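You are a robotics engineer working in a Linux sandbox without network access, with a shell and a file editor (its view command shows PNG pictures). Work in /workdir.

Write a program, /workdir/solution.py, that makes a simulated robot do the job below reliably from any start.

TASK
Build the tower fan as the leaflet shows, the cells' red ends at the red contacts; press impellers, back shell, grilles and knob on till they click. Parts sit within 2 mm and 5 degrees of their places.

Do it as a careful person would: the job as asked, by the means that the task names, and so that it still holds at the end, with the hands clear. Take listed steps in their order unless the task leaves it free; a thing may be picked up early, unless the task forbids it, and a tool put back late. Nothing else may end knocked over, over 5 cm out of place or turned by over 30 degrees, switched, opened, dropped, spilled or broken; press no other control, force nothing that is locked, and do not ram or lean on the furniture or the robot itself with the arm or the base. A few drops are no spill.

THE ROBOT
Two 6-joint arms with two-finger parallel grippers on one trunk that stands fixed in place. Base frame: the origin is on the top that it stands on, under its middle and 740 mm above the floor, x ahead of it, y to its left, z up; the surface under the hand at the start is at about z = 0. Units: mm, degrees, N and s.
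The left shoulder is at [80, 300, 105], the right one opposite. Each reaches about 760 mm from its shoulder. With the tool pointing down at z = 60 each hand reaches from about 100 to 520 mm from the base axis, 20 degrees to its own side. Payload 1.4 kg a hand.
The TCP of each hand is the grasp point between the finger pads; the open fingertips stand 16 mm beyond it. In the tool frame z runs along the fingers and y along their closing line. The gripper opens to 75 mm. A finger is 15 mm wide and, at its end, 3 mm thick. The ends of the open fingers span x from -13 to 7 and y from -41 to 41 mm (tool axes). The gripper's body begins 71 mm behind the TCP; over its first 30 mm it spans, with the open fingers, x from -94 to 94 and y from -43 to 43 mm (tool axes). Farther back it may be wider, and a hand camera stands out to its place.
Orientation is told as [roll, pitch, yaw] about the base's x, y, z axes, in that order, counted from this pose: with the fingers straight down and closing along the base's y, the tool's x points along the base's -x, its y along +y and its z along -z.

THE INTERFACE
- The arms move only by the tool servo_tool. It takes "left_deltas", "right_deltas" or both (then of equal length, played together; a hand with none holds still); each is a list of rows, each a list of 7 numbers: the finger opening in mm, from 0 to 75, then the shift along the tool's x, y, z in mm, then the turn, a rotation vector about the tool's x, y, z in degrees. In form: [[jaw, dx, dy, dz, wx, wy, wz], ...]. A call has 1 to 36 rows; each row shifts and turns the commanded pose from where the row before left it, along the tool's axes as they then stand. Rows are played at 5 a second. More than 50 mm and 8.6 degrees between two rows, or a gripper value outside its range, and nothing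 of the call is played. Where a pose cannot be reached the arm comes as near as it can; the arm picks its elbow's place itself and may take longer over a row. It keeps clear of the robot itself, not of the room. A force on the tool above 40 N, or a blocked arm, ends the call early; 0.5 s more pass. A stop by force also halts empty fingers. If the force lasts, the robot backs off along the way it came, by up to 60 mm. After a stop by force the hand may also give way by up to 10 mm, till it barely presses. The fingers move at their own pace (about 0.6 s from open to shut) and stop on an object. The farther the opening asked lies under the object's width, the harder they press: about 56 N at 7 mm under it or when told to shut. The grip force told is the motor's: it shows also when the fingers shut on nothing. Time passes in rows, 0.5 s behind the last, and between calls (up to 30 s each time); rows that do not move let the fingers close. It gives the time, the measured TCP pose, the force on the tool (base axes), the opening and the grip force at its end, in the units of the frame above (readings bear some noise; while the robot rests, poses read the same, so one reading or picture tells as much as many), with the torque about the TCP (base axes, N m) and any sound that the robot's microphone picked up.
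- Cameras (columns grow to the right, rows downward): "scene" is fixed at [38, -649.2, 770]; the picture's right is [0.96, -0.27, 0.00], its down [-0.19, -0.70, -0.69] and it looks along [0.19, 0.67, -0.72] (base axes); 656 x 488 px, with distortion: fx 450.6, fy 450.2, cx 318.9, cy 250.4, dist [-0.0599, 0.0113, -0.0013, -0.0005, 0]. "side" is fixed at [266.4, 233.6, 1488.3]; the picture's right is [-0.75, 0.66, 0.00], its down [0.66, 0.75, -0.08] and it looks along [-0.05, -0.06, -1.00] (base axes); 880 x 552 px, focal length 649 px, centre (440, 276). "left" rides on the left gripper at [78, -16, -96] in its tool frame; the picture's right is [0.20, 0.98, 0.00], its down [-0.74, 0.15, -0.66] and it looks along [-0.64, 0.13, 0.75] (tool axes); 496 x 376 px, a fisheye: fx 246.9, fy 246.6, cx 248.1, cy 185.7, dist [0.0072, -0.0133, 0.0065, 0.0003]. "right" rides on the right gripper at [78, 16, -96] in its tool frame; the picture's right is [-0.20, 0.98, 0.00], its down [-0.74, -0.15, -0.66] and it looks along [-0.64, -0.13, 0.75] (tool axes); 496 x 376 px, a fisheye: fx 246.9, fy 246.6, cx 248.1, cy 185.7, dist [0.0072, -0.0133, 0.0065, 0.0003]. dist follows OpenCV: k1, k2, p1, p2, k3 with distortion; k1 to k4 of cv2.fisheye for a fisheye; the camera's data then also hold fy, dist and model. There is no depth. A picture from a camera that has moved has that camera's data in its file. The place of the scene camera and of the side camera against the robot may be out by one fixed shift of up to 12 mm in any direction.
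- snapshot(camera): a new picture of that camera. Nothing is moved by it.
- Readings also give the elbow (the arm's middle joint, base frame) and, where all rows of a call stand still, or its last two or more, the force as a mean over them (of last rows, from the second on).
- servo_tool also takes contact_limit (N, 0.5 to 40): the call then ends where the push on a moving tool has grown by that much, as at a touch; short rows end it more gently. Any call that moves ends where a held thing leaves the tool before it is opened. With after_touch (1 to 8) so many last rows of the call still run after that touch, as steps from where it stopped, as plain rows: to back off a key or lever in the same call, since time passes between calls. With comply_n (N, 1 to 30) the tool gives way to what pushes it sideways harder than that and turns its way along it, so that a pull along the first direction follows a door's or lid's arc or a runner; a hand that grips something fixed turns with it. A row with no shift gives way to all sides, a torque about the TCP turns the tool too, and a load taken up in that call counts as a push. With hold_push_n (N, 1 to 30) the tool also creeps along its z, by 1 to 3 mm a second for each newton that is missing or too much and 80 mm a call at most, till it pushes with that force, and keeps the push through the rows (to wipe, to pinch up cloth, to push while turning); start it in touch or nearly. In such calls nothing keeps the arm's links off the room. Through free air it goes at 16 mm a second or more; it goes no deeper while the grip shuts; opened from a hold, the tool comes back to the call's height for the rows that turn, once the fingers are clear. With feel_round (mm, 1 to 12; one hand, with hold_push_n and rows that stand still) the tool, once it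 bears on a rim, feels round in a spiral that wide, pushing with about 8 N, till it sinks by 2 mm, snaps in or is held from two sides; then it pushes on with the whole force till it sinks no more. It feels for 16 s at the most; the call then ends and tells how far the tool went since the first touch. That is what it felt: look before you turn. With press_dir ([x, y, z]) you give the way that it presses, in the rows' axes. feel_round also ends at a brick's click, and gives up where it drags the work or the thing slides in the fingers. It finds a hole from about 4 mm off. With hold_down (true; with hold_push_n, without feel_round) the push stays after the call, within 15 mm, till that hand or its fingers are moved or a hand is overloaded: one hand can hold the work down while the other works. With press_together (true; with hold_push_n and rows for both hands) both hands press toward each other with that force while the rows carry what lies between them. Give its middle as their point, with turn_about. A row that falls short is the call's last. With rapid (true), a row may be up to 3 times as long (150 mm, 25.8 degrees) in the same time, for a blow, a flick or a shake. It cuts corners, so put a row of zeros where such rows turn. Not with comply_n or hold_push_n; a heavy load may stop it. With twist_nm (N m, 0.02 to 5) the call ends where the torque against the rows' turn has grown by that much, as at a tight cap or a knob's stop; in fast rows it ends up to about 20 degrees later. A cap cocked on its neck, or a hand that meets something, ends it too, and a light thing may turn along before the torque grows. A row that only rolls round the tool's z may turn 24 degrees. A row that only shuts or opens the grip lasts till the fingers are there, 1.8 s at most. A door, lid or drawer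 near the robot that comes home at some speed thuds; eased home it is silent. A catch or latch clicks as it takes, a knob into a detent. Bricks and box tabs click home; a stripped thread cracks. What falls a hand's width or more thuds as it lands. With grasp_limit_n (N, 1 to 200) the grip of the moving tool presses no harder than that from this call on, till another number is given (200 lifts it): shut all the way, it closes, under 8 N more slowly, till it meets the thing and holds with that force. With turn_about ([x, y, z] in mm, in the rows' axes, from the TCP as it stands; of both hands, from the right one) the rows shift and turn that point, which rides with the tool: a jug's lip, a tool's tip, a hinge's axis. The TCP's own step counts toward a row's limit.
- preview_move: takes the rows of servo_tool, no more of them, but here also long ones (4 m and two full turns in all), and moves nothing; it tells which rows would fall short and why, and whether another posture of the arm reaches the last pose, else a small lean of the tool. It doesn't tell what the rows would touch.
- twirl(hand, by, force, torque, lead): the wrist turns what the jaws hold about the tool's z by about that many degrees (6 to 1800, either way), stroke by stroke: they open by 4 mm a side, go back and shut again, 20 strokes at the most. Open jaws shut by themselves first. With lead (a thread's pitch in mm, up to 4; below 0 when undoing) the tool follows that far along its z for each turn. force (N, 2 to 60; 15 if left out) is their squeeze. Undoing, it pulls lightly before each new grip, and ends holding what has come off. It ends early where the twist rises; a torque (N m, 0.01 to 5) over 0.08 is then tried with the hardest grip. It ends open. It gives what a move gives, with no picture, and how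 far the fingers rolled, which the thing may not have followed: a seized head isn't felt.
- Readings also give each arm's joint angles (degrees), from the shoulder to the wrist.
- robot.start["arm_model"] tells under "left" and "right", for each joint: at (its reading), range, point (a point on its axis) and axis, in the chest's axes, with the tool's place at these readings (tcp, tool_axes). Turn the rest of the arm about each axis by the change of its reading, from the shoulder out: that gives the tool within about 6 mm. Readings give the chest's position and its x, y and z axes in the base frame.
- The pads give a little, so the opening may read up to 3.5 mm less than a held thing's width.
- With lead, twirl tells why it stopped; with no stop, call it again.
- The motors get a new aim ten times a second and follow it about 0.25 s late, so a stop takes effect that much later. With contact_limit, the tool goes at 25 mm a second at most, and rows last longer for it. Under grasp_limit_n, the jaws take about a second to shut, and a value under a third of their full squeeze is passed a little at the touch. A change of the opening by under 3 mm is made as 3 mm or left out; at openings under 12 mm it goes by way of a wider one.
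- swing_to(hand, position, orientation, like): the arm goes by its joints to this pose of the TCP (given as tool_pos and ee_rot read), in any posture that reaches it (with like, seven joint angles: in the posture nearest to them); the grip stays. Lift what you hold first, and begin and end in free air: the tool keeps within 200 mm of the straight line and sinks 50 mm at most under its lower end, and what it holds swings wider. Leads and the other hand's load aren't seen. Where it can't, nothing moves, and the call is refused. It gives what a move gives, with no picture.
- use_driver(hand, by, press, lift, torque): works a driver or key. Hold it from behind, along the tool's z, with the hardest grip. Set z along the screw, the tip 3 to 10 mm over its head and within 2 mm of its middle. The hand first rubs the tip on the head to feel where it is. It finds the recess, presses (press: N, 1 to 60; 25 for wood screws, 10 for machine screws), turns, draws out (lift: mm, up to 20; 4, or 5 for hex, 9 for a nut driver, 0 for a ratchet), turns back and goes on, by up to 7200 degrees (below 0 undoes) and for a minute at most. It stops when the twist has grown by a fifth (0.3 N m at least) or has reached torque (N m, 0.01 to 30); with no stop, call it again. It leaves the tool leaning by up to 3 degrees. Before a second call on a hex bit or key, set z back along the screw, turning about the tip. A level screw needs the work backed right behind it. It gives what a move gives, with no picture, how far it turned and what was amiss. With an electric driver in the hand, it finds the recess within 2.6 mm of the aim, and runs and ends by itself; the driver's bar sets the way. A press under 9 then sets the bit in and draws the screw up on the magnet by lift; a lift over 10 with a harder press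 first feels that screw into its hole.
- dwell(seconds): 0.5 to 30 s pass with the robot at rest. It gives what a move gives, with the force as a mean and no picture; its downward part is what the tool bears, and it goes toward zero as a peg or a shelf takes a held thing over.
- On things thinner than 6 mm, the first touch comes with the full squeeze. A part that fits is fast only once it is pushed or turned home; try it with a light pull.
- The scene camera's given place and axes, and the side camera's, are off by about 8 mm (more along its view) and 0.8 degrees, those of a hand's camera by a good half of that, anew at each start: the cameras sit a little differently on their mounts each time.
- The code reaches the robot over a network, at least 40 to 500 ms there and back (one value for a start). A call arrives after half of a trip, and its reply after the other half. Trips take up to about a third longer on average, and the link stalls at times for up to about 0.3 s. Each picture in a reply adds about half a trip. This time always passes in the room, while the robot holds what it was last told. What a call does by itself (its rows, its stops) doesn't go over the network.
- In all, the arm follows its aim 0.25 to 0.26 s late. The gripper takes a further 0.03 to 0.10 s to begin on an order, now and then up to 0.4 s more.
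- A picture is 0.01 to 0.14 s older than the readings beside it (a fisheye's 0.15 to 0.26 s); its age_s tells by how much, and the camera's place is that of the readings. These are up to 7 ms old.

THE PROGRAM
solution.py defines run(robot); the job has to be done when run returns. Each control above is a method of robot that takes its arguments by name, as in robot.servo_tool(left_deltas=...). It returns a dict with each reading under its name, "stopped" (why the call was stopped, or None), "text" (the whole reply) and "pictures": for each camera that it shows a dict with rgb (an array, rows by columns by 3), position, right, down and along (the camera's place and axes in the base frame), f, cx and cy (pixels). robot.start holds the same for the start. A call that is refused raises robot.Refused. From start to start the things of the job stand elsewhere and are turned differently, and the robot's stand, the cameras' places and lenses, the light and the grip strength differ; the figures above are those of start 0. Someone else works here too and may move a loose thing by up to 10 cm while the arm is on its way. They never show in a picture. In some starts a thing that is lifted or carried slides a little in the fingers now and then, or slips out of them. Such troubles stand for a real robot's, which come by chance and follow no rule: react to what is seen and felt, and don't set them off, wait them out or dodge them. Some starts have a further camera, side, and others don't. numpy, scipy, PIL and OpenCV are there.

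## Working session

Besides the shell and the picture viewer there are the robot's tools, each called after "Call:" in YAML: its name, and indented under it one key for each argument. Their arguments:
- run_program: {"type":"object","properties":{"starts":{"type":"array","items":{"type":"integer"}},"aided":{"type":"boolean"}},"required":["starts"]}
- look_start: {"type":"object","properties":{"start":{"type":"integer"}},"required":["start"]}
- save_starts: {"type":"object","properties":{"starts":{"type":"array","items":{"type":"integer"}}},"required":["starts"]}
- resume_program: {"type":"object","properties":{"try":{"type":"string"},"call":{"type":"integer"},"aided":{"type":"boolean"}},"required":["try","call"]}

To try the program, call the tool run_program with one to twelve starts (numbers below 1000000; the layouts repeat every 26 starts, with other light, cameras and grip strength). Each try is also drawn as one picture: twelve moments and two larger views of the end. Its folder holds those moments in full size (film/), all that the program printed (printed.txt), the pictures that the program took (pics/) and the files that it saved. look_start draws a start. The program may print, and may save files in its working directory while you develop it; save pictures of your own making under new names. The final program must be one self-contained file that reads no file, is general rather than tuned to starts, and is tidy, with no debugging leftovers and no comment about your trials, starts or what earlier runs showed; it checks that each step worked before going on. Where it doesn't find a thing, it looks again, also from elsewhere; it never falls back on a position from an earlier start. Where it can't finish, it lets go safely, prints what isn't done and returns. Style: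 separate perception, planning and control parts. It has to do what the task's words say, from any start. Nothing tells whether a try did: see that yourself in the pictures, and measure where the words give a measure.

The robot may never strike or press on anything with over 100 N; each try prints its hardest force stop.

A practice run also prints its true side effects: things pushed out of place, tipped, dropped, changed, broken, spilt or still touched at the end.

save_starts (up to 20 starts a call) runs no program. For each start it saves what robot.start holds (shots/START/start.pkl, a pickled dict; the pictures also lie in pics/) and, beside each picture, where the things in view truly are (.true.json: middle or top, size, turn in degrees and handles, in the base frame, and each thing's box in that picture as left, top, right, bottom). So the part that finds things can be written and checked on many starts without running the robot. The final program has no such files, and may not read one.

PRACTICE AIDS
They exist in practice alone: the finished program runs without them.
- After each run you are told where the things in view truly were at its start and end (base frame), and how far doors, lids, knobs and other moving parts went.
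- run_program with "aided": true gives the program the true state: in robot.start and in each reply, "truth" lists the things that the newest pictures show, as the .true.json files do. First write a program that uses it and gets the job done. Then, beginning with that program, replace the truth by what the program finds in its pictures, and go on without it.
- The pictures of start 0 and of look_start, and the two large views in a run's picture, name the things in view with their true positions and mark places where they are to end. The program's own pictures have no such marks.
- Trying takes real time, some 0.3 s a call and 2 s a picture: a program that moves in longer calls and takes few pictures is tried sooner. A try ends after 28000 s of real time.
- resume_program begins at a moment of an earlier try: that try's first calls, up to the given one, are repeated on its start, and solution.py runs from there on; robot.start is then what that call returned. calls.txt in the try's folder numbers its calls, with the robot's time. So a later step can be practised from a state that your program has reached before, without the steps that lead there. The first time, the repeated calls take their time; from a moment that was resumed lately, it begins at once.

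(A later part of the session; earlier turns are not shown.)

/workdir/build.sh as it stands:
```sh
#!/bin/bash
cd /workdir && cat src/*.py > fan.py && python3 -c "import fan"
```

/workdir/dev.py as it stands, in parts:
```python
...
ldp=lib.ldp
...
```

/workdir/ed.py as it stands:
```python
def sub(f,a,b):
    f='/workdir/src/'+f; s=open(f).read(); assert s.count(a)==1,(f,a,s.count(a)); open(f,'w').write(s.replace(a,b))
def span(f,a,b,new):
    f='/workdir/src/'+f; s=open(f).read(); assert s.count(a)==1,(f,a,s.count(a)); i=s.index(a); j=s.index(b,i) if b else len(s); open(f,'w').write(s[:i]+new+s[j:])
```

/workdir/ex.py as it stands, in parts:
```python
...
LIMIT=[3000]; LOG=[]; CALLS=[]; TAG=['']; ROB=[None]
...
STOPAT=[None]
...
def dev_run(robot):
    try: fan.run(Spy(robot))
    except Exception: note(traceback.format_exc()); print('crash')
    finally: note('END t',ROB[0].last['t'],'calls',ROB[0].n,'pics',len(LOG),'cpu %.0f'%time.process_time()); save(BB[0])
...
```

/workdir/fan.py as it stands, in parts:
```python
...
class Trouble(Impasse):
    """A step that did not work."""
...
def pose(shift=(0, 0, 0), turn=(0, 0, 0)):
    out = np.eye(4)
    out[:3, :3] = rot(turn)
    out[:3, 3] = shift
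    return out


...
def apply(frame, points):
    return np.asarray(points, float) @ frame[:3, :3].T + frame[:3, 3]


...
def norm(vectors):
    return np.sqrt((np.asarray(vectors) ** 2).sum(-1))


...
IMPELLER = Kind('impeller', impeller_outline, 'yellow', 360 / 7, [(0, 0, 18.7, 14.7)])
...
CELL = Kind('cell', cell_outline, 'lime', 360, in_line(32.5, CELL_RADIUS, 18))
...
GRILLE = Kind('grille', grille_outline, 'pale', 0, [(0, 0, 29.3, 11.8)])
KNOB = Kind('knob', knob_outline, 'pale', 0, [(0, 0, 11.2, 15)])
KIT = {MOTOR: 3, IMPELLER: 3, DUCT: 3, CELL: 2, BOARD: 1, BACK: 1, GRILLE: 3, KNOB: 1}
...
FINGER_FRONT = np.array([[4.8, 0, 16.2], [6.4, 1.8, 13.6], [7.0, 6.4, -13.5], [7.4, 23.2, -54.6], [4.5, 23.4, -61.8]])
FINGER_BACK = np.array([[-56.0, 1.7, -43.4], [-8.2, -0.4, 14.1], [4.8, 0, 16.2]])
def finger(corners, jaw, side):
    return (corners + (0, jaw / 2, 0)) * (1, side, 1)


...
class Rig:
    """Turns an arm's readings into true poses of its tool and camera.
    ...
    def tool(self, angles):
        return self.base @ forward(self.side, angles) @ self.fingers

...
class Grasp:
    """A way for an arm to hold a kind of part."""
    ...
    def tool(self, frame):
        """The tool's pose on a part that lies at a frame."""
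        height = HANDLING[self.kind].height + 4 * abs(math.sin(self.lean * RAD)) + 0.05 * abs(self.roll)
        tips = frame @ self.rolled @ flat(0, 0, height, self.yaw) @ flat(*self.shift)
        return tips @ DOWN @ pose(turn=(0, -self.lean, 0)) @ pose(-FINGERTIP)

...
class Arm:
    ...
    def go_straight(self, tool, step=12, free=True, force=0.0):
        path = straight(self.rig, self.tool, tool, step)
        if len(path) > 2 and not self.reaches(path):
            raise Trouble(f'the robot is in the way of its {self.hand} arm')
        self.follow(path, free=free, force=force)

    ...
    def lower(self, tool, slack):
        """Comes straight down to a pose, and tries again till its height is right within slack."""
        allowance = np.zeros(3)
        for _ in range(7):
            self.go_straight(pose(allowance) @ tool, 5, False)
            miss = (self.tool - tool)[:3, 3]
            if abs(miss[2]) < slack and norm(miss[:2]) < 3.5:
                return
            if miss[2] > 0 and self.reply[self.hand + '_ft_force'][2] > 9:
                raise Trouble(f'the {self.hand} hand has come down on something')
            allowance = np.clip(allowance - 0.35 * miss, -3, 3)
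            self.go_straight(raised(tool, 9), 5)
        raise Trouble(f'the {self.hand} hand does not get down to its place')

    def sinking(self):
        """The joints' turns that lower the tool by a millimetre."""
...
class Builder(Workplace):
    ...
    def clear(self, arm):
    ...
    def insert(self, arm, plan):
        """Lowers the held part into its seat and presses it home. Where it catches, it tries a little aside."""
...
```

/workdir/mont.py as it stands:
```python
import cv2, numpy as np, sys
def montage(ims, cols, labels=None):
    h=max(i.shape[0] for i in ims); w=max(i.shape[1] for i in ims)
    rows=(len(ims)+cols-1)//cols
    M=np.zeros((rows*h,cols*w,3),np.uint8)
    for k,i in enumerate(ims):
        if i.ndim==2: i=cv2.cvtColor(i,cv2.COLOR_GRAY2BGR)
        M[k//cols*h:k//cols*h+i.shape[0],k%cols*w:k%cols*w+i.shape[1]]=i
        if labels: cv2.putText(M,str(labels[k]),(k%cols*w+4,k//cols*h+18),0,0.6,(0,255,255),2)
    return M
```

```bash
cd /workdir && export OMP_NUM_THREADS=1 && cat > lw.py <<'E'
from dev import *
for d in ('023_start33','025_start53','025_start59','027_start154','029_start179','023_start42'):
    D=ldp(f'runs/{d}/log.pkl'); groups=[]; last=-9
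    for c in D['calls']:
        if c['tag']=='lower' and 'aim' in c:
            if c['n']-last>3: groups.append([])
            groups[-1].append(c); last=c['n']
    for g in [g for g in groups if len(g)>=11][:2]:
        print(d,g[0]['n'],'q',g[0]['q'].round(0),'bias',g[0]['bias'].round(2))
        for c in g[:10]: print('   ',c['rows'],'aim',c['aim'][1:4].round(2),'a-q',(c['aim']-c['q']).round(2),'p',c['tool'][:3,3].round(1),'F',c['reply'][c['h']+'_ft_force'])
E
python3 lw.py
```

```text
023_start33 570 q [ 18.  47.  66.  43.  84. 104.] bias [-0.19 -0.11 -0.32 -0.06  0.08 -0.07]
    5 aim [48.77 67.16 41.85] a-q [ 0.24  1.45  0.85 -1.06 -0.61 -0.08] p [583.4  74.8  23.5] F [0.5, -0.4, 3.5]
    3 aim [45.39 63.93 45.17] a-q [ 0.25 -1.65 -1.06  1.01 -0.01 -0.04] p [585.3  74.3  31.5] F [-0.8, 1.6, -4.5]
    4 aim [48.77 67.33 41.71] a-q [ 0.29  1.05  1.63 -1.4   0.07 -0.1 ] p [584.7  74.2  23.1] F [1.2, 0.9, 3.2]
    3 aim [45.39 63.96 45.24] a-q [ 0.25 -1.83 -0.73  0.57  0.17 -0.07] p [584.6  74.5  30.8] F [0.1, 0.5, -3.6]
    4 aim [47.08 67.74 41.46] a-q [ 0.38 -0.07  1.24 -1.45  0.09 -0.08] p [582.7  75.   23. ] F [8.7, -1.7, 4.6]
    3 aim [45.35 64.04 45.22] a-q [ 0.23 -1.44 -1.34  1.13  0.06 -0.05] p [584.2  74.5  31.6] F [2.1, -0.2, -3.1]
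    4 aim [48.69 67.72 41.42] a-q [ 0.4   1.6   0.81 -1.11  0.08  0.54] p [582.4  74.7  22.6] F [2.5, 0.6, 7.1]
    3 aim [46.94 64.   45.29] a-q [ 0.23  0.08 -2.1   1.47  0.07 -0.58] p [582.1  75.2  27.1] F [-6.3, 2.7, -3.1]
    3 aim [48.77 67.64 41.42] a-q [ 0.39  1.7   0.82 -1.49  0.01  0.6 ] p [581.2  74.5  22.7] F [0.2, 1.7, 4.7]
    3 aim [46.93 63.92 45.38] a-q [-0.1   0.06 -1.48  1.07  0.09 -0.71] p [582.8  73.7  30.7] F [-5.5, 1.7, -3.1]
025_start53 274 q [78. 45. 62. 68. 89. 94.] bias [-0.04  0.02 -0.26  0.03  0.04 -0.03]
    5 aim [45.35 63.53 67.01] a-q [ 0.53 -0.    1.24 -0.8   0.21  0.6 ] p [122.6 167.2  22.9] F [1.4, 4.1, 2.6]
    3 aim [43.82 59.98 70.4 ] a-q [ 0.56 -1.48 -0.34 -0.03  0.01  0.06] p [122.5 165.2  31.9] F [0.2, -2.9, -3.8]
    4 aim [43.78 64.16 66.59] a-q [ 0.59 -1.52  1.67 -1.09  0.07 -0.08] p [122.6 166.9  22.4] F [1.9, 7.8, 2.7]
    3 aim [43.82 60.07 70.31] a-q [ 0.53 -1.47 -0.35  0.28  0.06  0.04] p [122.4 166.4  31.6] F [-0.9, -2.6, -3.1]
    4 aim [43.59 64.71 66.24] a-q [ 0.55 -1.48  0.54 -0.44  0.01 -0.15] p [121.2 163.9  16.7] F [3.7, 10.6, 0.7]
    4 aim [45.09 60.15 70.25] a-q [ 0.1   0.01 -0.84  0.45 -0.02  0.05] p [121.  165.3  30.6] F [-1.1, -6.8, -3.3]
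    4 aim [45.1  64.31 66.56] a-q [ 0.57  0.    0.29 -0.36  0.09  0.76] p [120.9 163.6  17.2] F [1.5, 5.8, 1.0]
    4 aim [45.12 60.18 70.22] a-q [ 0.04 -0.03 -0.82  0.34 -0.01  0.06] p [120.9 164.8  30.1] F [-0.5, -6.9, -2.4]
    3 aim [45.16 63.88 66.87] a-q [ 0.56  0.05  1.37 -1.03  0.13  0.75] p [121.2 166.3  23.7] F [1.4, 3.4, 2.5]
    3 aim [45.13 60.21 70.18] a-q [ 0.17  0.02 -1.69  0.9   0.02  0.08] p [120.2 163.5  26.4] F [-1.7, -5.2, -2.6]
025_start59 637 q [ 18.  48.  66.  43.  85. 104.] bias [-0.03 -0.05 -0.27 -0.09  0.1   0.06]
    6 aim [49.2  66.43 42.1 ] a-q [ 0.08  1.43  0.79 -0.76 -0.71  0.05] p [585.9  74.2  23.3] F [0.6, -0.6, 2.5]
    3 aim [45.97 63.17 45.62] a-q [-0.01 -1.51 -1.53  1.01 -0.    0.09] p [584.8  74.8  28.5] F [-1.0, 0.3, -4.1]
    3 aim [49.11 66.7  41.92] a-q [ 0.4   1.41  1.1  -1.58  0.09 -0.02] p [583.7  74.7  22.9] F [3.0, -0.4, 6.1]
    3 aim [45.97 63.11 45.68] a-q [ 0.1  -1.43 -1.89  1.18  0.11  0.13] p [583.8  74.5  27.5] F [-0.4, 0.6, -4.2]
    3 aim [49.23 66.57 41.93] a-q [ 0.05  1.53  0.86 -1.26  0.18  0.07] p [584.3  74.2  23. ] F [1.6, -0.7, 5.8]
    3 aim [45.97 63.02 45.76] a-q [ 0.01 -1.45 -1.21  1.14  0.11  0.05] p [586.5  73.8  31.9] F [2.3, -0.7, -2.5]
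    4 aim [49.29 66.6  41.88] a-q [ 0.45  1.58  0.88 -1.32  0.01 -0.02] p [584.4  74.5  22.9] F [1.0, 0.8, 5.7]
    3 aim [45.97 63.04 45.82] a-q [ 0.1  -1.42 -0.75  0.51  0.16  0.16] p [585.8  73.8  33.6] F [-2.7, 1.2, -3.3]
    4 aim [49.34 66.65 41.78] a-q [ 0.45  1.46  1.27 -1.61  0.02 -0.05] p [584.8  74.1  23. ] F [1.2, 2.6, 3.9]
    3 aim [45.97 63.13 45.76] a-q [ 0.11 -1.63 -0.27  0.26  0.11  0.17] p [586.3  73.2  33.7] F [1.6, -0.5, -3.1]
025_start59 667 q [ 16.  46.  70.  34.  53. -75.] bias [-0.03 -0.07 -0.25 -0.01  0.07  0.05]
    5 aim [47.6  70.97 31.83] a-q [-0.04  1.22  1.39 -1.67 -0.9   0.03] p [588.9  83.1  21.7] F [0.3, 0.6, 3.3]
    3 aim [44.31 67.84 35.43] a-q [-0.06 -1.83 -0.94  0.95 -0.69  0.05] p [589.5  82.   26.9] F [-1.1, -0.4, -2.5]
    3 aim [46.03 71.11 31.67] a-q [-0.03 -0.25  1.43 -1.63  0.06  0.04] p [588.8  82.3  22. ] F [5.4, -0.1, 4.4]
    3 aim [44.25 67.88 35.46] a-q [-0.05 -1.82 -0.9   0.67  0.06  0.08] p [588.5  82.1  27. ] F [-1.7, 0.2, -2.6]
    3 aim [47.6  71.29 31.48] a-q [ 0.06  1.31  1.39 -1.72  0.5   0.02] p [587.5  81.1  21.4] F [3.9, -0.1, 5.8]
    3 aim [44.25 67.92 35.43] a-q [ 0.06 -1.66 -1.58  1.22  0.89  0.05] p [587.8  82.8  25.2] F [-2.0, 0.6, -4.8]
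    3 aim [47.68 71.23 31.49] a-q [ 0.    1.49  1.11 -1.43  0.36  0.06] p [588.6  82.9  21.4] F [4.2, 0.2, 8.0]
    3 aim [44.25 67.84 35.5 ] a-q [ 0.04 -1.64 -1.15  0.82  0.1   0.05] p [588.7  83.5  27.8] F [-1.1, 0.7, -3.4]
    4 aim [47.71 71.31 31.36] a-q [ 0.57  1.26  1.71 -1.94  1.13  0.05] p [589.4  83.1  21.6] F [1.2, 2.2, 5.7]
    3 aim [44.25 67.84 35.49] a-q [ 0.5  -1.87 -0.44  0.31  0.16  0.03] p [589.4  82.8  29. ] F [-0.9, 1.9, -3.4]
029_start179 374 q [ 44.   9. 119.  53.  89. -54.] bias [-0.03 -0.17 -0.11 -0.1   0.01 -0.09]
    6 aim [ 10.38 119.38  51.33] a-q [-0.04  1.1   0.8  -2.06 -0.08  0.57] p [271.4 141.5  22.7] F [-0.4, 2.4, 4.8]
    3 aim [  7.59 116.21  55.06] a-q [ 0.   -1.2  -0.96  0.47 -0.52 -0.  ] p [272.4 136.4  29.3] F [-0.1, 0.8, -3.8]
    4 aim [ 10.79 119.1   51.19] a-q [ 0.29  1.21  0.87 -2.46 -0.21  0.54] p [271.3 140.8  22.8] F [0.2, 2.4, 6.1]
    3 aim [  7.59 116.23  55.03] a-q [-0.49 -0.98 -1.18  0.73 -0.73 -0.  ] p [272.4 136.3  29.5] F [-0.8, -0.8, -3.7]
    4 aim [ 11.15 118.9   51.06] a-q [ 0.41  2.19  0.42 -2.27 -0.22  0.66] p [270.2 138.6  23.8] F [-0.6, 2.7, 7.0]
    3 aim [  7.62 116.2   55.05] a-q [-0.44 -0.87 -1.29  0.64 -0.08  0.  ] p [272.2 137.4  29.6] F [-1.9, -0.6, -3.5]
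    4 aim [ 11.41 118.88  50.8 ] a-q [-0.24  2.35  1.1  -2.51 -0.96 -0.09] p [273.5 136.3  25.9] F [-1.7, 3.7, 8.7]
    2 aim [  7.62 116.16  55.05] a-q [-0.05 -1.26 -0.48  0.56 -0.11 -0.09] p [275.3 134.6  31.2] F [-0.4, 1.4, -3.1]
    4 aim [ 11.37 118.98  50.77] a-q [ 0.25  1.13  0.96 -0.73 -0.96 -0.09] p [276.2 132.4  19. ] F [1.9, 1.2, 4.7]
    4 aim [  7.62 116.25  55.03] a-q [-0.49 -1.01 -0.95  0.25 -0.08  0.01] p [272.  137.1  30.2] F [-2.1, -0.3, -3.1]
023_start42 517 q [ 95. -12. 137.  56.  92. -39.] bias [ 0.09 -0.29  0.15 -0.11 -0.01 -0.12]
    8 aim [-10.18 138.88  53.73] a-q [ 1.76  1.46  2.33 -1.89 -1.88  1.48] p [ 71.5 123.6  30.7] F [2.4, 0.0, 2.4]
    3 aim [-11.07 135.38  57.63] a-q [ 1.76  0.6   0.56 -0.5  -1.9   1.36] p [ 71.5 123.7  38.3] F [1.1, 3.1, -2.0]
    6 aim [-10.17 139.58  52.97] a-q [ 1.71  1.52  2.29 -1.95 -1.96  1.34] p [ 68.4 125.2  27.7] F [2.1, -0.8, 3.2]
    3 aim [-11.07 135.38  57.54] a-q [ 1.17  0.65  0.7  -0.87 -1.73  0.15] p [ 67.3 124.3  38.9] F [0.2, 1.8, -2.9]
    6 aim [-10.36 139.79  52.95] a-q [ 1.88  1.33  2.78 -2.23 -1.85  1.6 ] p [ 67.8 124.6  28.8] F [1.2, -0.8, 2.3]
    3 aim [-11.07 135.47  57.46] a-q [ 1.31  0.6   0.75 -0.73 -1.83  0.32] p [ 67.9 123.5  38.6] F [-0.6, 1.8, -2.6]
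    6 aim [-10.52 139.95  52.94] a-q [ 1.88  1.17  2.7  -2.03 -1.96  1.41] p [ 67.8 125.3  27.8] F [0.7, -1.2, 2.2]
    3 aim [-11.07 135.55  57.37] a-q [ 1.24  0.58  0.84 -0.8  -1.74  0.11] p [ 67.5 123.1  38.4] F [-0.7, 2.9, -3.4]
    6 aim [-10.52 139.99  52.91] a-q [ 1.8   1.18  2.79 -2.2  -1.84  1.51] p [ 67.  125.5  28. ] F [1.9, -1.2, 3.6]
    3 aim [-11.07 135.64  57.29] a-q [ 1.11  0.61  0.92 -0.94 -1.8   0.22] p [ 66.6 123.8  38.5] F [-0.7, 2.4, -2.8]
023_start42 547 q [ 83. -24. 144.  51.  79. -49.] bias [ 0.2  -0.23  0.6  -0.6  -0.42 -0.01]
    7 aim [-22.76 146.72  48.88] a-q [ 1.41  0.92  2.66 -1.67 -0.6   1.04] p [ 70.8 126.4  28.9] F [0.0, -0.2, 2.8]
    3 aim [-24.76 143.22  52.61] a-q [ 1.26 -0.54  0.9  -0.2  -0.46  1.03] p [ 71.6 125.5  37.6] F [0.2, -0.1, -3.2]
    5 aim [-23.08 147.42  48.42] a-q [ 1.67  0.69  2.73 -1.69 -0.52  1.3 ] p [ 72.  128.   26.5] F [0.5, -1.0, 2.9]
    3 aim [-24.01 143.24  52.6 ] a-q [ 1.36 -0.18  0.84 -0.22 -1.51  1.02] p [ 71.7 126.4  36.3] F [-0.5, 2.1, -2.7]
    5 aim [-24.06 147.76  48.31] a-q [ 1.96  0.06  2.44 -1.6  -0.54  1.71] p [ 71.2 130.1  24.5] F [3.9, -3.6, 1.5]
    3 aim [-23.5  143.27  52.59] a-q [ 1.48  0.6   0.58 -0.19 -1.52  0.99] p [ 71.7 127.5  35.7] F [-0.6, 2.5, -3.6]
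    5 aim [-23.47 147.77  48.27] a-q [ 2.02  0.64  2.58 -1.72 -0.52  1.89] p [ 70.2 129.7  25.1] F [1.7, -0.7, 2.2]
    3 aim [-23.5  143.29  52.58] a-q [ 1.22  0.58  0.67 -0.22 -1.51  0.92] p [ 70.  127.1  35.9] F [-0.5, 2.8, -3.0]
    5 aim [-23.47 147.74  48.28] a-q [ 1.98  0.41  2.9  -1.75 -0.52  1.57] p [ 70.  128.5  26. ] F [2.7, 0.4, 3.7]
    3 aim [-24.12 143.32  52.57] a-q [ 1.15 -0.23  0.71 -0.29 -1.44  0.31] p [ 69.8 127.5  35.5] F [-1.9, -0.1, -3.9]
```

```bash
cd /workdir && export OMP_NUM_THREADS=1 && for d in 023_start33 025_start59 025_start53 029_start179; do echo == $d; grep -B3 -A7 "does not get down" runs/$d/notes.txt | cut -c1-170 | head -24; done; cat > tipz.py <<'E'
from dev import *
r=Rig(1,np.array([.5,25,75,81,89.3,.7]))
for kind,yaw in ((CELL,0),(CELL,90),(GRILLE,0),(IMPELLER,0),(KNOB,0)):
  for roll in ((0,10,20) if kind is CELL and yaw==0 else (0,)):
    o=[]
    for lean in (-32,-16,0,8,16,24,32,40):
        g=Grasp(r,kind,yaw,lean,roll); T=g.tool(np.eye(4))
        pts=np.vstack([finger(np.vstack([FINGER_FRONT,FINGER_BACK]),g.opening,s) for s in(-1,1)])
        o.append((round(apply(T,pts)[:,2].min(),1),round(T[2,3],1)))
    print(kind.name,yaw,roll,[(float(a),float(b)) for a,b in o])
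E
python3 tipz.py
```

```text
== 023_start33
CELL L [586.3 72.7 0.0] -> table [164.0 -80.0] yaw 180 180 lean -8 roll -20 ease 3 ck 562 t 951
  seen [586.9 71.7 -0.0] truth [-0.3 0.1 9.0] z[0.0, 17.0] tilt 0 yaw -94.0
  seen [587.1 72.3 -0.0] truth [0.3 -0.1 9.0] z[0.0, 17.0] tilt 0 yaw -94.0
PRINT Trying again: the left hand does not get down to its place.
CELL L [587.1 72.3 0.0] -> table [164.0 -80.0] yaw 0 0 lean 40 roll -10 ease -4 ck 591 t 999
  seen [589.6 71.1 0.1] truth [-0.8 -2.6 9.0] z[0.0, 17.0] tilt 0 yaw -94.0
  seen [588.9 72.1 0.4] truth [0.2 -1.9 9.0] z[0.0, 17.0] tilt 0 yaw -94.0
  lower 4 [-2.6 -0.3 0.9] [3.7 0.2 3.2]
   load 606 w 16.20 0.91 0.56 [0.0 0.8 0.5 -0.0 0.2 0.1]
   load 610 w 16.20 0.87 0.56 [0.2 0.9 0.5 -0.0 0.3 0.1]
  sink 2 h -2.24 5.18 [0.1 0.2 -2.2 -0.1 0.1 0.0] [-1.0 -1.5 5.8]
== 025_start59
CELL L [585.9 73.2 0.0] -> table [164.0 128.0] yaw 180 180 lean -8 roll -20  ease 3 ck 628 t 899
  seen [587.2 73.1 -0.2] truth [1.1 -0.2 9.0] z[0.0, 17.0] tilt 0 yaw -94.0
  seen [589.0 72.8 -0.0] truth [1.0 -1.9 9.0] z[0.0, 17.0] tilt 0 yaw -94.0
PRINT Trying again: the left hand does not get down to its place.
CELL L [589.0 72.8 0.0] -> table [164.0 -80.0] yaw 0 0 lean 40 roll -20  ease -4 ck 657 t 941
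  seen [589.3 73.0 -0.2] truth [1.1 -2.3 9.0] z[0.0, 17.0] tilt 0 yaw -94.0
  seen [591.4 71.0 0.8] truth [-0.7 -4.4 9.0] z[0.0, 17.0] tilt 0 yaw -94.0
  lower 14 [0.0 0.6 0.9] [4.7 1.3 8.6]
   load 684 w 16.20 0.92 0.57 [-0.5 0.4 -1.1 -0.0 0.0 -0.5]
   load 689 w 16.20 0.94 0.57 [-0.1 0.5 -1.3 -0.0 -0.1 -0.2]
  sink 2 h -2.18 6.44 [0.2 -0.1 -2.2 -0.1 0.1 0.0] [-2.4 -1.5 3.8]
== 025_start53
IMPELLER R [123.8 164.6 0.0] -> seat [123.5 0.0] yaw 345 180 lean 0 roll 0.00  ease 17 ck 262 t 408
  seen [122.3 164.4 -0.0] truth [1.8 -0.4 7.0] z[0.0, 15.0] tilt 0 yaw -2.0
  seen [122.2 164.7 -0.0] truth [1.7 -0.7 7.0] z[0.0, 15.0] tilt 0 yaw -2.0
PRINT Trying again: the right hand does not get down to its place.
IMPELLER L [122.2 164.7 0.0] -> seat [123.5 0.0] yaw 330 15 lean 16 roll 0.00  ease 13 ck 298 t 451
  seen [123.6 165.1 -0.1] truth [0.3 -0.3 7.0] z[0.0, 15.0] tilt 0 yaw -2.0
  seen [125.0 165.0 -0.2] truth [-0.8 0.5 7.0] z[0.0, 15.0] tilt 0 yaw -2.0
  lower 2 [0.8 -1.1 0.2] [-2.3 0.0 3.7]
   load 315 w 31.90 0.54 0.68 [-0.8 1.8 1.2 0.0 -0.1 -7.1]
   load 320 w 31.90 0.60 0.68 [-0.7 1.4 0.8 -0.0 -0.0 -8.0]
   asm 0.84 218 [-0.1 -0.3 0.5 0.5 0.1 0.2] 
== 029_start179
RESULT   OK [([227.0, 463.0, 13.0], 0)] 76 s
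  seen [271.3 136.1 -0.3] truth [-0.7 -1.4 9.0] z[0.0, 17.0] tilt 0 yaw -97.0
  seen [272.8 135.1 -0.4] truth [-1.6 -3.0 9.0] z[0.0, 17.0] tilt 0 yaw -97.0
RESULT setup cell the left hand does not get down to its place
  seen [481.6 320.0 0.1] truth [-0.6 0.0 7.0] z[0.0, 15.0] tilt 0 yaw -36.0
  seen [483.1 320.3 0.1] truth [-2.1 -0.3 7.0] z[0.0, 15.0] tilt 0 yaw -36.0
  lower 2 [0.2 0.3 -1.8] [0.7 0.5 2.2]
   load 412 w 34.70 0.82 0.79 [-1.8 0.2 0.4 0.2 -0.1 -0.1]
RESULT dropped impeller at [272.2 94.4] on 18 [([257.0, 92.0, 16.0], 36)]
  further 7 ['motor', 'impeller']
  further 4 ['motor', 'impeller']
cell 0 0 [(5.0, 21.3), (5.8, 21.6), (4.5, 20.7), (4.2, 20.9), (3.9, 20.8), (3.7, 20.4), (3.4, 19.7), (3.3, 18.8)]
cell 0 10 [(2.9, 21.6), (3.7, 21.9), (2.3, 21.0), (2.0, 21.2), (1.7, 21.1), (1.5, 20.7), (1.3, 20.0), (1.1, 19.1)]
cell 0 20 [(1.8, 21.5), (2.6, 21.8), (1.2, 20.9), (0.9, 21.1), (0.6, 21.0), (0.4, 20.7), (0.2, 20.0), (0.0, 19.1)]
cell 90 0 [(5.0, 21.3), (5.8, 21.6), (4.5, 20.7), (4.2, 20.9), (3.9, 20.8), (3.7, 20.4), (3.4, 19.7), (3.3, 18.8)]
grille 0 0 [(3.8, 20.1), (4.6, 20.4), (3.3, 19.5), (3.0, 19.7), (2.7, 19.6), (2.5, 19.2), (2.2, 18.5), (2.1, 17.6)]
impeller 0 0 [(4.5, 20.8), (5.3, 21.1), (4.0, 20.2), (3.7, 20.4), (3.4, 20.3), (3.2, 19.9), (2.9, 19.2), (2.8, 18.3)]
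knob 0 0 [(4.5, 20.8), (5.3, 21.1), (4.0, 20.2), (3.7, 20.4), (3.4, 20.3), (3.2, 19.9), (2.9, 19.2), (2.8, 18.3)]
```

```bash
cd /workdir && export OMP_NUM_THREADS=1 && python3 - <<'E'
from ed import *
sub('m_arm.py','''        """Comes straight down to a pose, and tries again till its height is right within slack."""
        allowance = np.zeros(3)
        for _ in range(7):
            self.go_straight(pose(allowance) @ tool, 5, False)
            miss = (self.tool - tool)[:3, 3]
            if abs(miss[2]) < slack and norm(miss[:2]) < 3.5:
                return
            if miss[2] > 0 and self.reply[self.hand + '_ft_force'][2] > 9:
                raise Trouble(f'the {self.hand} hand has come down on something')
''','''        """Comes straight down to a pose, and tries again till its height is right within slack.

        The table may hold a fingertip up a little, so more is allowed at a touch, and from try to try.
        """
        allowance, most = np.zeros(3), 3.5
        for extra in (0, *np.linspace(0, most, 6)):
            self.go_straight(pose(allowance) @ tool, 5, False)
            miss = (self.tool - tool)[:3, 3]
            touches = miss[2] > 0 and self.reply[self.hand + '_ft_force'][2] > 9
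            if abs(miss[2]) < slack + (most if touches else extra) and norm(miss[:2]) < 3.5 + extra / 2:
                return
            if touches:
                raise Trouble(f'the {self.hand} hand has come down on something')
''')
E
./build.sh && awk 'length>120' fan.py | wc -l && cat > sol_cells.py <<'E'
import sys
sys.path.insert(0,"/workdir")
import ex, fan
def run(robot):
    same=any('cell' in t['name'] and abs(t['centre'][0]-558)+abs(t['centre'][1]-530)<6 for t in robot.start.get('truth',[]))
    ex.LIMIT[0]=1150
    if same: ex.STOPAT[0]=['board']
    else:
        old=dict(fan.KIT); fan.KIT.clear(); fan.KIT[fan.CELL]=2; fan.KIT.update(old); ex.STOPAT[0]=['motor']
    ex.dev_run(robot)
E
cp sol_cells.py solution.py
```

```text
0
```

Call:
run_program:
  starts: [218,214,189,59,33,216]
  aided: true

```text
start 218: the program ran to its end; ended at 783 s after 600 calls; force stops 0; side effects: none; picture: runs/032_start218/film.png
truly, at the start (base frame, mm): tower fan motor middle [340.0, 672.0, 20.0], turned 3.0 degrees; air duct middle [152.0, 197.0, 13.0], turned -156.0 degrees; tower fan motor middle [205.0, 515.0, 20.0], turned 25.0 degrees; air duct middle [248.0, -128.0, 13.0], turned -68.0 degrees; tower fan motor middle [128.0, 613.0, 20.0], turned 31.0 degrees; air duct middle [108.0, -155.0, 13.0], turned 68.0 degrees; red-tipped cell middle [307.0, 548.0, 17.0], turned -85.0 degrees; red-tipped cell middle [558.0, 530.0, 9.0], turned -168.0 degrees; control board middle [342.0, -84.0, 26.0], turned 3.0 degrees; impeller middle [368.0, 450.0, 7.0], turned -37.0 degrees; impeller middle [436.0, 550.0, 7.0], turned -119.0 degrees; impeller middle [403.0, 696.0, 7.0], turned -82.0 degrees; tower fan back shell middle [403.0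, 161.0, 21.0], turned -94.0 degrees; speed knob middle [244.0, -220.0, 8.0], turned 109.0 degrees; inlet grille middle [428.0, -161.0, 6.0], turned 173.0 degrees; inlet grille middle [140.0, 36.0, 6.0], turned -143.0 degrees
truly, at the end (base frame, mm): tower fan motor middle [280.0, 210.0, 29.0], turned 137.0 degrees; air duct middle [280.0, 148.0, 50.0], turned 130.0 degrees; tower fan motor middle [279.0, 86.0, 29.0], turned -127.0 degrees; air duct middle [280.0, 210.0, 50.0], turned -172.0 degrees; tower fan motor middle [280.0, 148.0, 29.0], turned -135.0 degrees; air duct middle [280.0, 86.0, 50.0], turned -22.0 degrees; red-tipped cell middle [264.0, 283.0, 30.0], turned -90.0 degrees; red-tipped cell middle [294.0, 283.0, 30.0], turned -90.0 degrees; control board middle [342.0, -84.0, 26.0], turned 3.0 degrees; impeller middle [279.0, 86.0, 49.0], turned -148.0 degrees; impeller middle [280.0, 148.0, 49.0], turned 117.0 degrees; impeller middle [280.0, 210.0, 49.0], turned 143.0 degrees; tower fan back shell middle [403.0, 161.0, 21.0], turned -94.0 degrees; speed knob middle [244.0, -220.0, 8.0], turned 109.0 degrees; inlet grille middle [428.0, -161.0, 6.0], turned 173.0 degrees; inlet grille middle [140.0, 36.0, 6.0], turned -143.0 degrees
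crash

start 214: the program ran to its end; ended at 298 s after 161 calls; force stops 0; side effects: none; picture: runs/032_start214/film.png
truly, at the start (base frame, mm): tower fan motor middle [333.0, 62.0, 20.0], turned 174.0 degrees; air duct middle [116.0, -451.0, 13.0], turned -26.0 degrees; tower fan motor middle [307.0, 214.0, 20.0], turned -40.0 degrees; air duct middle [159.0, -162.0, 13.0], turned -143.0 degrees; tower fan motor middle [486.0, 211.0, 20.0], turned -95.0 degrees; air duct middle [170.0, -268.0, 13.0], turned 110.0 degrees; red-tipped cell middle [453.0, 117.0, 9.0], turned 17.0 degrees; red-tipped cell middle [561.0, 87.0, 9.0], turned 64.0 degrees; control board middle [334.0, -554.0, 26.0], turned -149.0 degrees; impeller middle [204.0, 49.0, 7.0], turned 106.0 degrees; impeller middle [169.0, 110.0, 7.0], turned 80.0 degrees; impeller middle [44.0, 152.0, 7.0], turned -144.0 degrees; tower fan back shell middle [381.0, -154.0, 21.0], turned -93.0 degrees; speed knob middle [450.0, -112.0, 8.0], turned 109.0 degrees; inlet grille middle [528.0, -480.0, 6.0], turned -106.0 degrees; inlet grille middle [455.0, -385.0, 6.0], turned 23.0 degrees
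truly, at the end (base frame, mm): tower fan motor middle [333.0, 62.0, 20.0], turned 174.0 degrees; air duct middle [116.0, -451.0, 13.0], turned -26.0 degrees; tower fan motor middle [307.0, 214.0, 20.0], turned -40.0 degrees; air duct middle [159.0, -162.0, 13.0], turned -143.0 degrees; tower fan motor middle [486.0, 211.0, 20.0], turned -95.0 degrees; air duct middle [170.0, -268.0, 13.0], turned 110.0 degrees; red-tipped cell middle [294.0, -116.0, 30.0], turned -90.0 degrees; red-tipped cell middle [264.0, -117.0, 30.0], turned -90.0 degrees; control board middle [334.0, -554.0, 26.0], turned -149.0 degrees; impeller middle [204.0, 49.0, 7.0], turned 106.0 degrees; impeller middle [169.0, 110.0, 7.0], turned 80.0 degrees; tower fan back shell middle [376.0, -227.0, 21.0], turned -93.0 degrees; speed knob middle [450.0, -112.0, 8.0], turned 109.0 degrees; inlet grille middle [528.0, -480.0, 6.0], turned -106.0 degrees; inlet grille middle [455.0, -385.0, 6.0], turned 23.0 degrees; inlet grille middle [441.0, -525.0, 6.0], turned -169.0 degrees
crash

start 189: the program ran to its end; ended at 400 s after 211 calls; force stops 0; side effects: none; picture: runs/032_start189/film.png
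truly, at the start (base frame, mm): tower fan motor middle [255.0, 241.0, 20.0], turned -66.0 degrees; air duct middle [133.0, -584.0, 13.0], turned -121.0 degrees; tower fan motor middle [113.0, 69.0, 20.0], turned 88.0 degrees; air duct middle [354.0, -526.0, 13.0], turned 13.0 degrees; tower fan motor middle [469.0, 173.0, 20.0], turned -147.0 degrees; air duct middle [255.0, -648.0, 13.0], turned 129.0 degrees; red-tipped cell middle [340.0, 56.0, 9.0], turned 2.0 degrees; red-tipped cell middle [587.0, 72.0, 9.0], turned -94.0 degrees; control board middle [439.0, -510.0, 26.0], turned -5.0 degrees; impeller middle [174.0, -14.0, 7.0], turned 134.0 degrees; impeller middle [363.0, 8.0, 7.0], turned -103.0 degrees; impeller middle [383.0, 259.0, 7.0], turned 94.0 degrees; tower fan back shell middle [417.0, -212.0, 21.0], turned -70.0 degrees; speed knob middle [214.0, -575.0, 8.0], turned 63.0 degrees; inlet grille middle [169.0, -263.0, 6.0], turned -127.0 degrees; inlet grille middle [548.0, -510.0, 6.0], turned -171.0 degrees
truly, at the end (base frame, mm): tower fan motor middle [255.0, 241.0, 20.0], turned -66.0 degrees; air duct middle [133.0, -584.0, 13.0], turned -121.0 degrees; tower fan motor middle [113.0, 69.0, 20.0], turned 88.0 degrees; air duct middle [354.0, -526.0, 13.0], turned 13.0 degrees; air duct middle [255.0, -648.0, 13.0], turned 129.0 degrees; red-tipped cell middle [264.0, -117.0, 30.0], turned -90.0 degrees; red-tipped cell middle [295.0, -118.0, 30.0], turned -90.0 degrees; control board middle [439.0, -510.0, 26.0], turned -5.0 degrees; impeller middle [174.0, -14.0, 7.0], turned 134.0 degrees; impeller middle [363.0, 8.0, 7.0], turned -103.0 degrees; impeller middle [383.0, 259.0, 7.0], turned 94.0 degrees; tower fan back shell middle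 [417.0, -212.0, 21.0], turned -70.0 degrees; speed knob middle [214.0, -575.0, 8.0], turned 63.0 degrees; inlet grille middle [169.0, -263.0, 6.0], turned -127.0 degrees; inlet grille middle [548.0, -510.0, 6.0], turned -171.0 degrees; inlet grille middle [221.0, -436.0, 6.0], turned 144.0 degrees
crash

start 59: the program ran to its end; ended at 366 s after 234 calls; force stops 0; side effects: none; picture: runs/032_start59/film.png
truly, at the start (base frame, mm): tower fan motor middle [255.0, 241.0, 20.0], turned -66.0 degrees; air duct middle [133.0, -584.0, 13.0], turned -121.0 degrees; tower fan motor middle [113.0, 69.0, 20.0], turned 88.0 degrees; air duct middle [354.0, -526.0, 13.0], turned 13.0 degrees; tower fan motor middle [469.0, 173.0, 20.0], turned -147.0 degrees; air duct middle [255.0, -648.0, 13.0], turned 129.0 degrees; red-tipped cell middle [340.0, 56.0, 9.0], turned 2.0 degrees; red-tipped cell middle [587.0, 72.0, 9.0], turned -94.0 degrees; control board middle [439.0, -510.0, 26.0], turned -5.0 degrees; impeller middle [174.0, -14.0, 7.0], turned 134.0 degrees; impeller middle [363.0, 8.0, 7.0], turned -103.0 degrees; impeller middle [383.0, 259.0, 7.0], turned 94.0 degrees; tower fan back shell middle [417.0, -212.0, 21.0], turned -70.0 degrees; speed knob middle [214.0, -575.0, 8.0], turned 63.0 degrees; inlet grille middle [169.0, -263.0, 6.0], turned -127.0 degrees; inlet grille middle [548.0, -510.0, 6.0], turned -171.0 degrees
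truly, at the end (base frame, mm): tower fan motor middle [255.0, 241.0, 20.0], turned -66.0 degrees; air duct middle [133.0, -584.0, 13.0], turned -121.0 degrees; tower fan motor middle [113.0, 69.0, 20.0], turned 88.0 degrees; air duct middle [354.0, -526.0, 13.0], turned 13.0 degrees; tower fan motor middle [469.0, 173.0, 20.0], turned -147.0 degrees; air duct middle [255.0, -648.0, 13.0], turned 129.0 degrees; red-tipped cell middle [264.0, -117.0, 30.0], turned -89.0 degrees; red-tipped cell middle [294.0, -117.0, 30.0], turned -90.0 degrees; control board middle [439.0, -510.0, 26.0], turned -5.0 degrees; impeller middle [174.0, -14.0, 7.0], turned 134.0 degrees; impeller middle [363.0, 8.0, 7.0], turned -103.0 degrees; impeller middle [383.0, 259.0, 7.0], turned 94.0 degrees; tower fan back shell middle [417.0, -212.0, 21.0], turned -70.0 degrees; speed knob middle [214.0, -575.0, 8.0], turned 63.0 degrees; inlet grille middle [169.0, -263.0, 6.0], turned -127.0 degrees; inlet grille middle [548.0, -510.0, 6.0], turned -171.0 degrees
crash

start 33: the program ran to its end; ended at 399 s after 202 calls; force stops 0; side effects: none; picture: runs/032_start33/film.png
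truly, at the start (base frame, mm): tower fan motor middle [255.0, 241.0, 20.0], turned -66.0 degrees; air duct middle [133.0, -584.0, 13.0], turned -121.0 degrees; tower fan motor middle [113.0, 69.0, 20.0], turned 88.0 degrees; air duct middle [354.0, -526.0, 13.0], turned 13.0 degrees; tower fan motor middle [469.0, 173.0, 20.0], turned -147.0 degrees; air duct middle [255.0, -648.0, 13.0], turned 129.0 degrees; red-tipped cell middle [340.0, 56.0, 9.0], turned 2.0 degrees; red-tipped cell middle [587.0, 72.0, 9.0], turned -94.0 degrees; control board middle [439.0, -510.0, 26.0], turned -5.0 degrees; impeller middle [174.0, -14.0, 7.0], turned 134.0 degrees; impeller middle [363.0, 8.0, 7.0], turned -103.0 degrees; impeller middle [383.0, 259.0, 7.0], turned 94.0 degrees; tower fan back shell middle [417.0, -212.0, 21.0], turned -70.0 degrees; speed knob middle [214.0, -575.0, 8.0], turned 63.0 degrees; inlet grille middle [169.0, -263.0, 6.0], turned -127.0 degrees; inlet grille middle [548.0, -510.0, 6.0], turned -171.0 degrees
truly, at the end (base frame, mm): tower fan motor middle [255.0, 241.0, 20.0], turned -66.0 degrees; air duct middle [133.0, -584.0, 13.0], turned -121.0 degrees; tower fan motor middle [113.0, 69.0, 20.0], turned 88.0 degrees; air duct middle [354.0, -526.0, 13.0], turned 13.0 degrees; tower fan motor middle [469.0, 173.0, 20.0], turned -147.0 degrees; air duct middle [255.0, -648.0, 13.0], turned 129.0 degrees; red-tipped cell middle [265.0, -117.0, 30.0], turned -90.0 degrees; red-tipped cell middle [295.0, -118.0, 30.0], turned -90.0 degrees; control board middle [439.0, -510.0, 26.0], turned -5.0 degrees; impeller middle [174.0, -14.0, 7.0], turned 134.0 degrees; impeller middle [363.0, 8.0, 7.0], turned -103.0 degrees; impeller middle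 [383.0, 259.0, 7.0], turned 94.0 degrees; tower fan back shell middle [417.0, -212.0, 21.0], turned -70.0 degrees; speed knob middle [214.0, -575.0, 8.0], turned 63.0 degrees; inlet grille middle [169.0, -263.0, 6.0], turned -127.0 degrees; inlet grille middle [548.0, -510.0, 6.0], turned -171.0 degrees
crash

start 216: the program ran to its end; ended at 352 s after 222 calls; force stops 0; side effects: none; picture: runs/032_start216/film.png
truly, at the start (base frame, mm): tower fan motor middle [46.0, 123.0, 20.0], turned -24.0 degrees; air duct middle [127.0, -160.0, 13.0], turned -166.0 degrees; tower fan motor middle [178.0, 154.0, 20.0], turned -121.0 degrees; air duct middle [244.0, -335.0, 13.0], turned -69.0 degrees; tower fan motor middle [271.0, 340.0, 20.0], turned 31.0 degrees; air duct middle [449.0, -236.0, 13.0], turned 15.0 degrees; red-tipped cell middle [404.0, 188.0, 9.0], turned 26.0 degrees; red-tipped cell middle [541.0, 317.0, 9.0], turned -2.0 degrees; control board middle [462.0, 42.0, 26.0], turned -171.0 degrees; impeller middle [307.0, 233.0, 7.0], turned -161.0 degrees; impeller middle [351.0, 299.0, 7.0], turned 159.0 degrees; impeller middle [370.0, 397.0, 7.0], turned 30.0 degrees; tower fan back shell middle [384.0, -15.0, 21.0], turned -88.0 degrees; speed knob middle [277.0, -255.0, 8.0], turned -16.0 degrees; inlet grille middle [146.0, -64.0, 6.0], turned 139.0 degrees; inlet grille middle [518.0, -386.0, 6.0], turned -33.0 degrees
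truly, at the end (base frame, mm): tower fan motor middle [46.0, 123.0, 20.0], turned -24.0 degrees; air duct middle [127.0, -160.0, 13.0], turned -166.0 degrees; tower fan motor middle [178.0, 154.0, 20.0], turned -121.0 degrees; air duct middle [244.0, -335.0, 13.0], turned -69.0 degrees; tower fan motor middle [271.0, 340.0, 20.0], turned 31.0 degrees; air duct middle [449.0, -236.0, 13.0], turned 15.0 degrees; red-tipped cell middle [264.0, 82.0, 30.0], turned -91.0 degrees; red-tipped cell middle [294.0, 83.0, 30.0], turned -90.0 degrees; control board middle [462.0, 42.0, 26.0], turned -171.0 degrees; impeller middle [307.0, 233.0, 7.0], turned -161.0 degrees; impeller middle [351.0, 299.0, 7.0], turned 159.0 degrees; impeller middle [370.0, 397.0, 7.0], turned 30.0 degrees; tower fan back shell middle [384.0, -15.0, 21.0], turned -88.0 degrees; speed knob middle [277.0, -255.0, 8.0], turned -16.0 degrees; inlet grille middle [146.0, -64.0, 6.0], turned 139.0 degrees; inlet grille middle [518.0, -386.0, 6.0], turned -33.0 degrees
crash
```

```bash
cd /workdir && cp best_030.py solution.py && for k in 218 214 189 59 33 216; do echo "== $k: $(grep Error runs/032_start$k/notes.txt | tail -1)"; awk '/^CELL/{p=1} p' runs/032_start$k/notes.txt | grep -A1 "^CELL\|  lower\|PRINT\|DONE\|STOP" | grep "^CELL\|  lower\|PRINT\|DONE\|STOP\|load" | cut -c1-140; done
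```

```text
== 218: SystemError: cutoff
CELL L [307.6 549.7 8.0] -> seat [-73.5 -15.5] yaw 180 180 lean 0 roll 0.00  ease 9 ck 456 t 612
  lower 5 [1.0 -0.8 1.0] [0.3 -0.5 2.0]
   load 476 w 16.20 0.96 0.65 [1.5 -0.5 1.1 0.0 -0.2 -0.1]
  DONE 0.83 0.89 [1.5 -0.2 0.1 0.0 0.4 -0.3] [0.9 0.6 9.1] z[21.0, 38.0] tilt 0 yaw -90.0
CELL L [550.9 526.9 0.0] -> seat [-73.5 15.5] yaw 180 180 lean 16 roll 10  ease 10 ck 504 t 660
PRINT Trying again: there is less room round the cell than it seemed.
CELL L [565.7 532.8 0.0] -> table [180.0 128.0] yaw 180 180 lean 24 roll 0.00  ease 7 ck 511 t 670
  lower 5 [-2.8 0.1 -0.6] [-0.8 0.3 3.7]
   load 528 w 16.40 0.92 0.57 [2.5 -0.6 1.2 0.0 0.3 -0.6]
CELL L [179.2 128.0 0.0] -> seat [-73.5 15.5] yaw 180 180 lean 0 roll 0.00  ease 19 ck 544 t 719
  lower 2 [-0.1 -0.2 -0.1] [-0.4 0.8 3.2]
   load 558 w 16.20 0.79 0.64 [1.3 -0.5 -0.3 0.0 -0.1 -0.4]
  DONE 0.85 0.87 [1.8 -0.3 1.1 0.1 0.4 -0.4] [0.4 0.0 9.1] z[21.0, 38.0] tilt 0 yaw -90.0
    if STOPAT[0] and k.name in STOPAT[0]: raise SystemError('cutoff')
== 214: SystemError: cutoff
CELL L [560.5 81.1 0.0] -> seat [-73.5 -15.5] yaw 0 0 lean 8 roll 20  ease 10 ck 73 t 176
  lower 16 [0.4 0.3 2.3] [8.4 -3.6 2.4]
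   load 101 w 16.40 1.00 0.64 [-0.2 0.3 0.6 -0.0 0.6 0.3]
  DONE 0.94 1.00 [0.4 -0.1 -0.6 0.0 1.0 -0.1] [-0.7 -1.0 9.1] z[18.0, 42.0] tilt 30 yaw -90.0
CELL L [450.5 116.7 0.0] -> seat [-73.5 15.5] yaw 0 0 lean 16 roll 0.00  ease 5 ck 128 t 252
  lower 2 [-0.6 -0.9 1.1] [-0.3 -0.7 3.3]
   load 142 w 16.00 0.98 0.61 [0.4 0.3 0.1 -0.0 0.6 0.0]
  DONE 0.88 1.00 [0.1 -0.3 -0.7 0.1 0.7 -0.0] [-1.7 -2.1 9.1] z[21.0, 38.0] tilt 0 yaw -90.0
    if STOPAT[0] and k.name in STOPAT[0]: raise SystemError('cutoff')
== 189: SystemError: cutoff
CELL L [339.9 56.3 0.0] -> seat [-73.5 -15.5] yaw 0 0 lean 8 roll 0.00  ease 17 ck 71 t 177
  lower 2 [0.2 -0.7 0.2] [0.5 -1.7 2.0]
   load 88 w 16.40 1.00 0.61 [0.6 0.3 -0.3 -0.0 1.0 -0.0]
  DONE 0.99 0.95 [0.3 0.5 -0.8 -0.1 0.9 0.1] [-0.5 -1.2 9.1] z[21.0, 38.0] tilt 0 yaw -90.0
CELL L [584.2 70.9 0.0] -> table [212.0 48.0] yaw 180 180 lean -8 roll -20  ease 3 ck 121 t 244
  lower 10 [-0.3 0.5 1.7] [5.6 -1.7 7.6]
   load 143 w 16.40 0.75 0.66 [-1.2 -0.4 -2.1 0.0 -0.4 -0.2]
CELL R [211.1 47.9 0.0] -> seat [-73.5 15.5] yaw 180 180 lean 0 roll 0.00  ease 16 ck 158 t 316
  lower 2 [0.5 -0.4 0.3] [-0.2 1.0 2.3]
   load 177 w 16.40 0.99 0.61 [-0.4 0.3 -1.1 -0.0 -0.6 0.5]
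  DONE 0.86 0.98 [0.2 -0.5 -0.9 0.1 -0.2 0.0] [2.3 -0.9 9.1] z[18.0, 42.0] tilt 30 yaw -90.0
    if STOPAT[0] and k.name in STOPAT[0]: raise SystemError('cutoff')
== 59: SystemError: cutoff
CELL L [339.9 56.7 0.0] -> seat [-73.5 -15.5] yaw 0 0 lean 8 roll 0.00  ease 17 ck 78 t 165
  lower 2 [0.3 0.1 0.9] [0.4 0.0 3.2]
   load 92 w 16.20 0.99 0.64 [-1.1 0.4 -0.2 -0.0 0.8 -0.0]
  DONE 0.97 0.94 [-0.1 0.5 0.2 -0.1 1.3 0.1] [0.0 -0.2 9.1] z[21.0, 38.0] tilt 0 yaw -90.0
CELL L [586.0 72.9 0.0] -> table [212.0 48.0] yaw 180 180 lean -8 roll -20  ease 3 ck 142 t 236
  lower 8 [-1.5 0.9 1.3] [4.6 -0.7 6.6]
   load 162 w 16.50 0.78 0.67 [0.1 -0.2 -0.0 0.0 -0.0 -0.5]
CELL R [211.6 47.9 0.0] -> seat [-73.5 15.5] yaw 180 180 lean 0 roll 0.00  ease 16 ck 177 t 294
  lower 5 [-0.1 -0.7 -1.0] [0.5 0.2 2.9]
   load 199 w 16.50 0.99 0.63 [-1.0 0.4 -0.5 -0.0 -0.3 0.2]
  DONE 0.85 0.96 [0.9 -0.5 -0.5 0.1 0.1 0.0] [1.2 -3.0 9.1] z[21.0, 38.0] tilt 0 yaw -90.0
    if STOPAT[0] and k.name in STOPAT[0]: raise SystemError('cutoff')
== 33: SystemError: cutoff
CELL L [341.0 56.4 0.0] -> seat [-73.5 -15.5] yaw 0 0 lean 8 roll 0.00  ease 17 ck 78 t 193
  lower 2 [-0.1 0.8 0.5] [0.0 0.0 2.9]
   load 92 w 16.20 0.99 0.61 [1.3 0.6 -0.3 -0.0 0.9 0.1]
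  DONE 0.88 0.91 [0.1 0.7 -1.2 -0.1 0.5 0.2] [-1.3 0.2 9.1] z[21.0, 38.0] tilt 0 yaw -90.0
CELL L [585.8 73.2 0.0] -> table [212.0 48.0] yaw 180 180 lean -8 roll -20  ease 3 ck 113 t 242
  lower 11 [0.7 0.3 2.0] [-4.9 1.5 2.3]
   load 135 w 16.60 0.69 0.67 [1.3 -0.5 -0.2 0.0 -0.0 -0.5]
CELL R [212.0 45.5 0.0] -> seat [-73.5 15.5] yaw 180 180 lean 0 roll 0.00  ease 16 ck 151 t 316
  lower 5 [0.2 -0.7 -0.8] [0.0 -0.2 2.7]
   load 173 w 16.60 0.95 0.64 [-0.4 0.4 -0.4 -0.0 -0.5 0.2]
  DONE 0.83 1.00 [0.7 -0.5 -0.5 0.1 -0.2 -0.0] [2.4 -1.4 9.1] z[18.0, 42.0] tilt 30 yaw -90.0
    if STOPAT[0] and k.name in STOPAT[0]: raise SystemError('cutoff')
== 216: SystemError: cutoff
CELL L [543.2 320.4 0.0] -> seat [-73.5 -15.5] yaw 0 0 lean 16 roll 0.00  ease 15 ck 107 t 222
PRINT Trying again: the cell is not where it was.
CELL L [403.1 187.5 0.0] -> seat [-73.5 -15.5] yaw 0 0 lean 0 roll 0.00  ease 20 ck 114 t 232
  lower 2 [-0.8 -0.2 0.3] [-0.2 0.4 2.2]
   load 128 w 16.20 1.00 0.62 [0.1 0.3 0.2 -0.0 1.0 0.0]
  DONE 0.85 0.87 [-0.1 -0.5 0.1 0.1 1.1 0.2] [0.2 -1.4 9.1] z[21.0, 38.0] tilt 0 yaw -90.0
CELL L [593.1 312.3 0.0] -> table [244.0 464.0] yaw 0 0 lean 24 roll 0.00  ease 8 ck 150 t 268
  lower 2 [-0.5 1.1 0.5] [-0.7 -0.6 3.5]
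   load 164 w 16.20 0.95 0.53 [-1.5 0.5 1.2 -0.0 -0.0 0.1]
CELL L [242.8 464.0 0.0] -> seat [-73.5 15.5] yaw 0 0 lean 0 roll 0.00  ease 20 ck 181 t 310
  lower 5 [-1.6 -0.6 -0.8] [1.5 -0.4 2.9]
   load 198 w 16.20 0.86 0.60 [-0.2 0.5 0.4 -0.0 0.6 0.3]
  DONE 0.87 0.90 [-0.2 -0.6 -0.0 0.1 0.9 0.1] [0.7 -3.1 9.1] z[21.0, 38.0] tilt 0 yaw -90.0
    if STOPAT[0] and k.name in STOPAT[0]: raise SystemError('cutoff')
```

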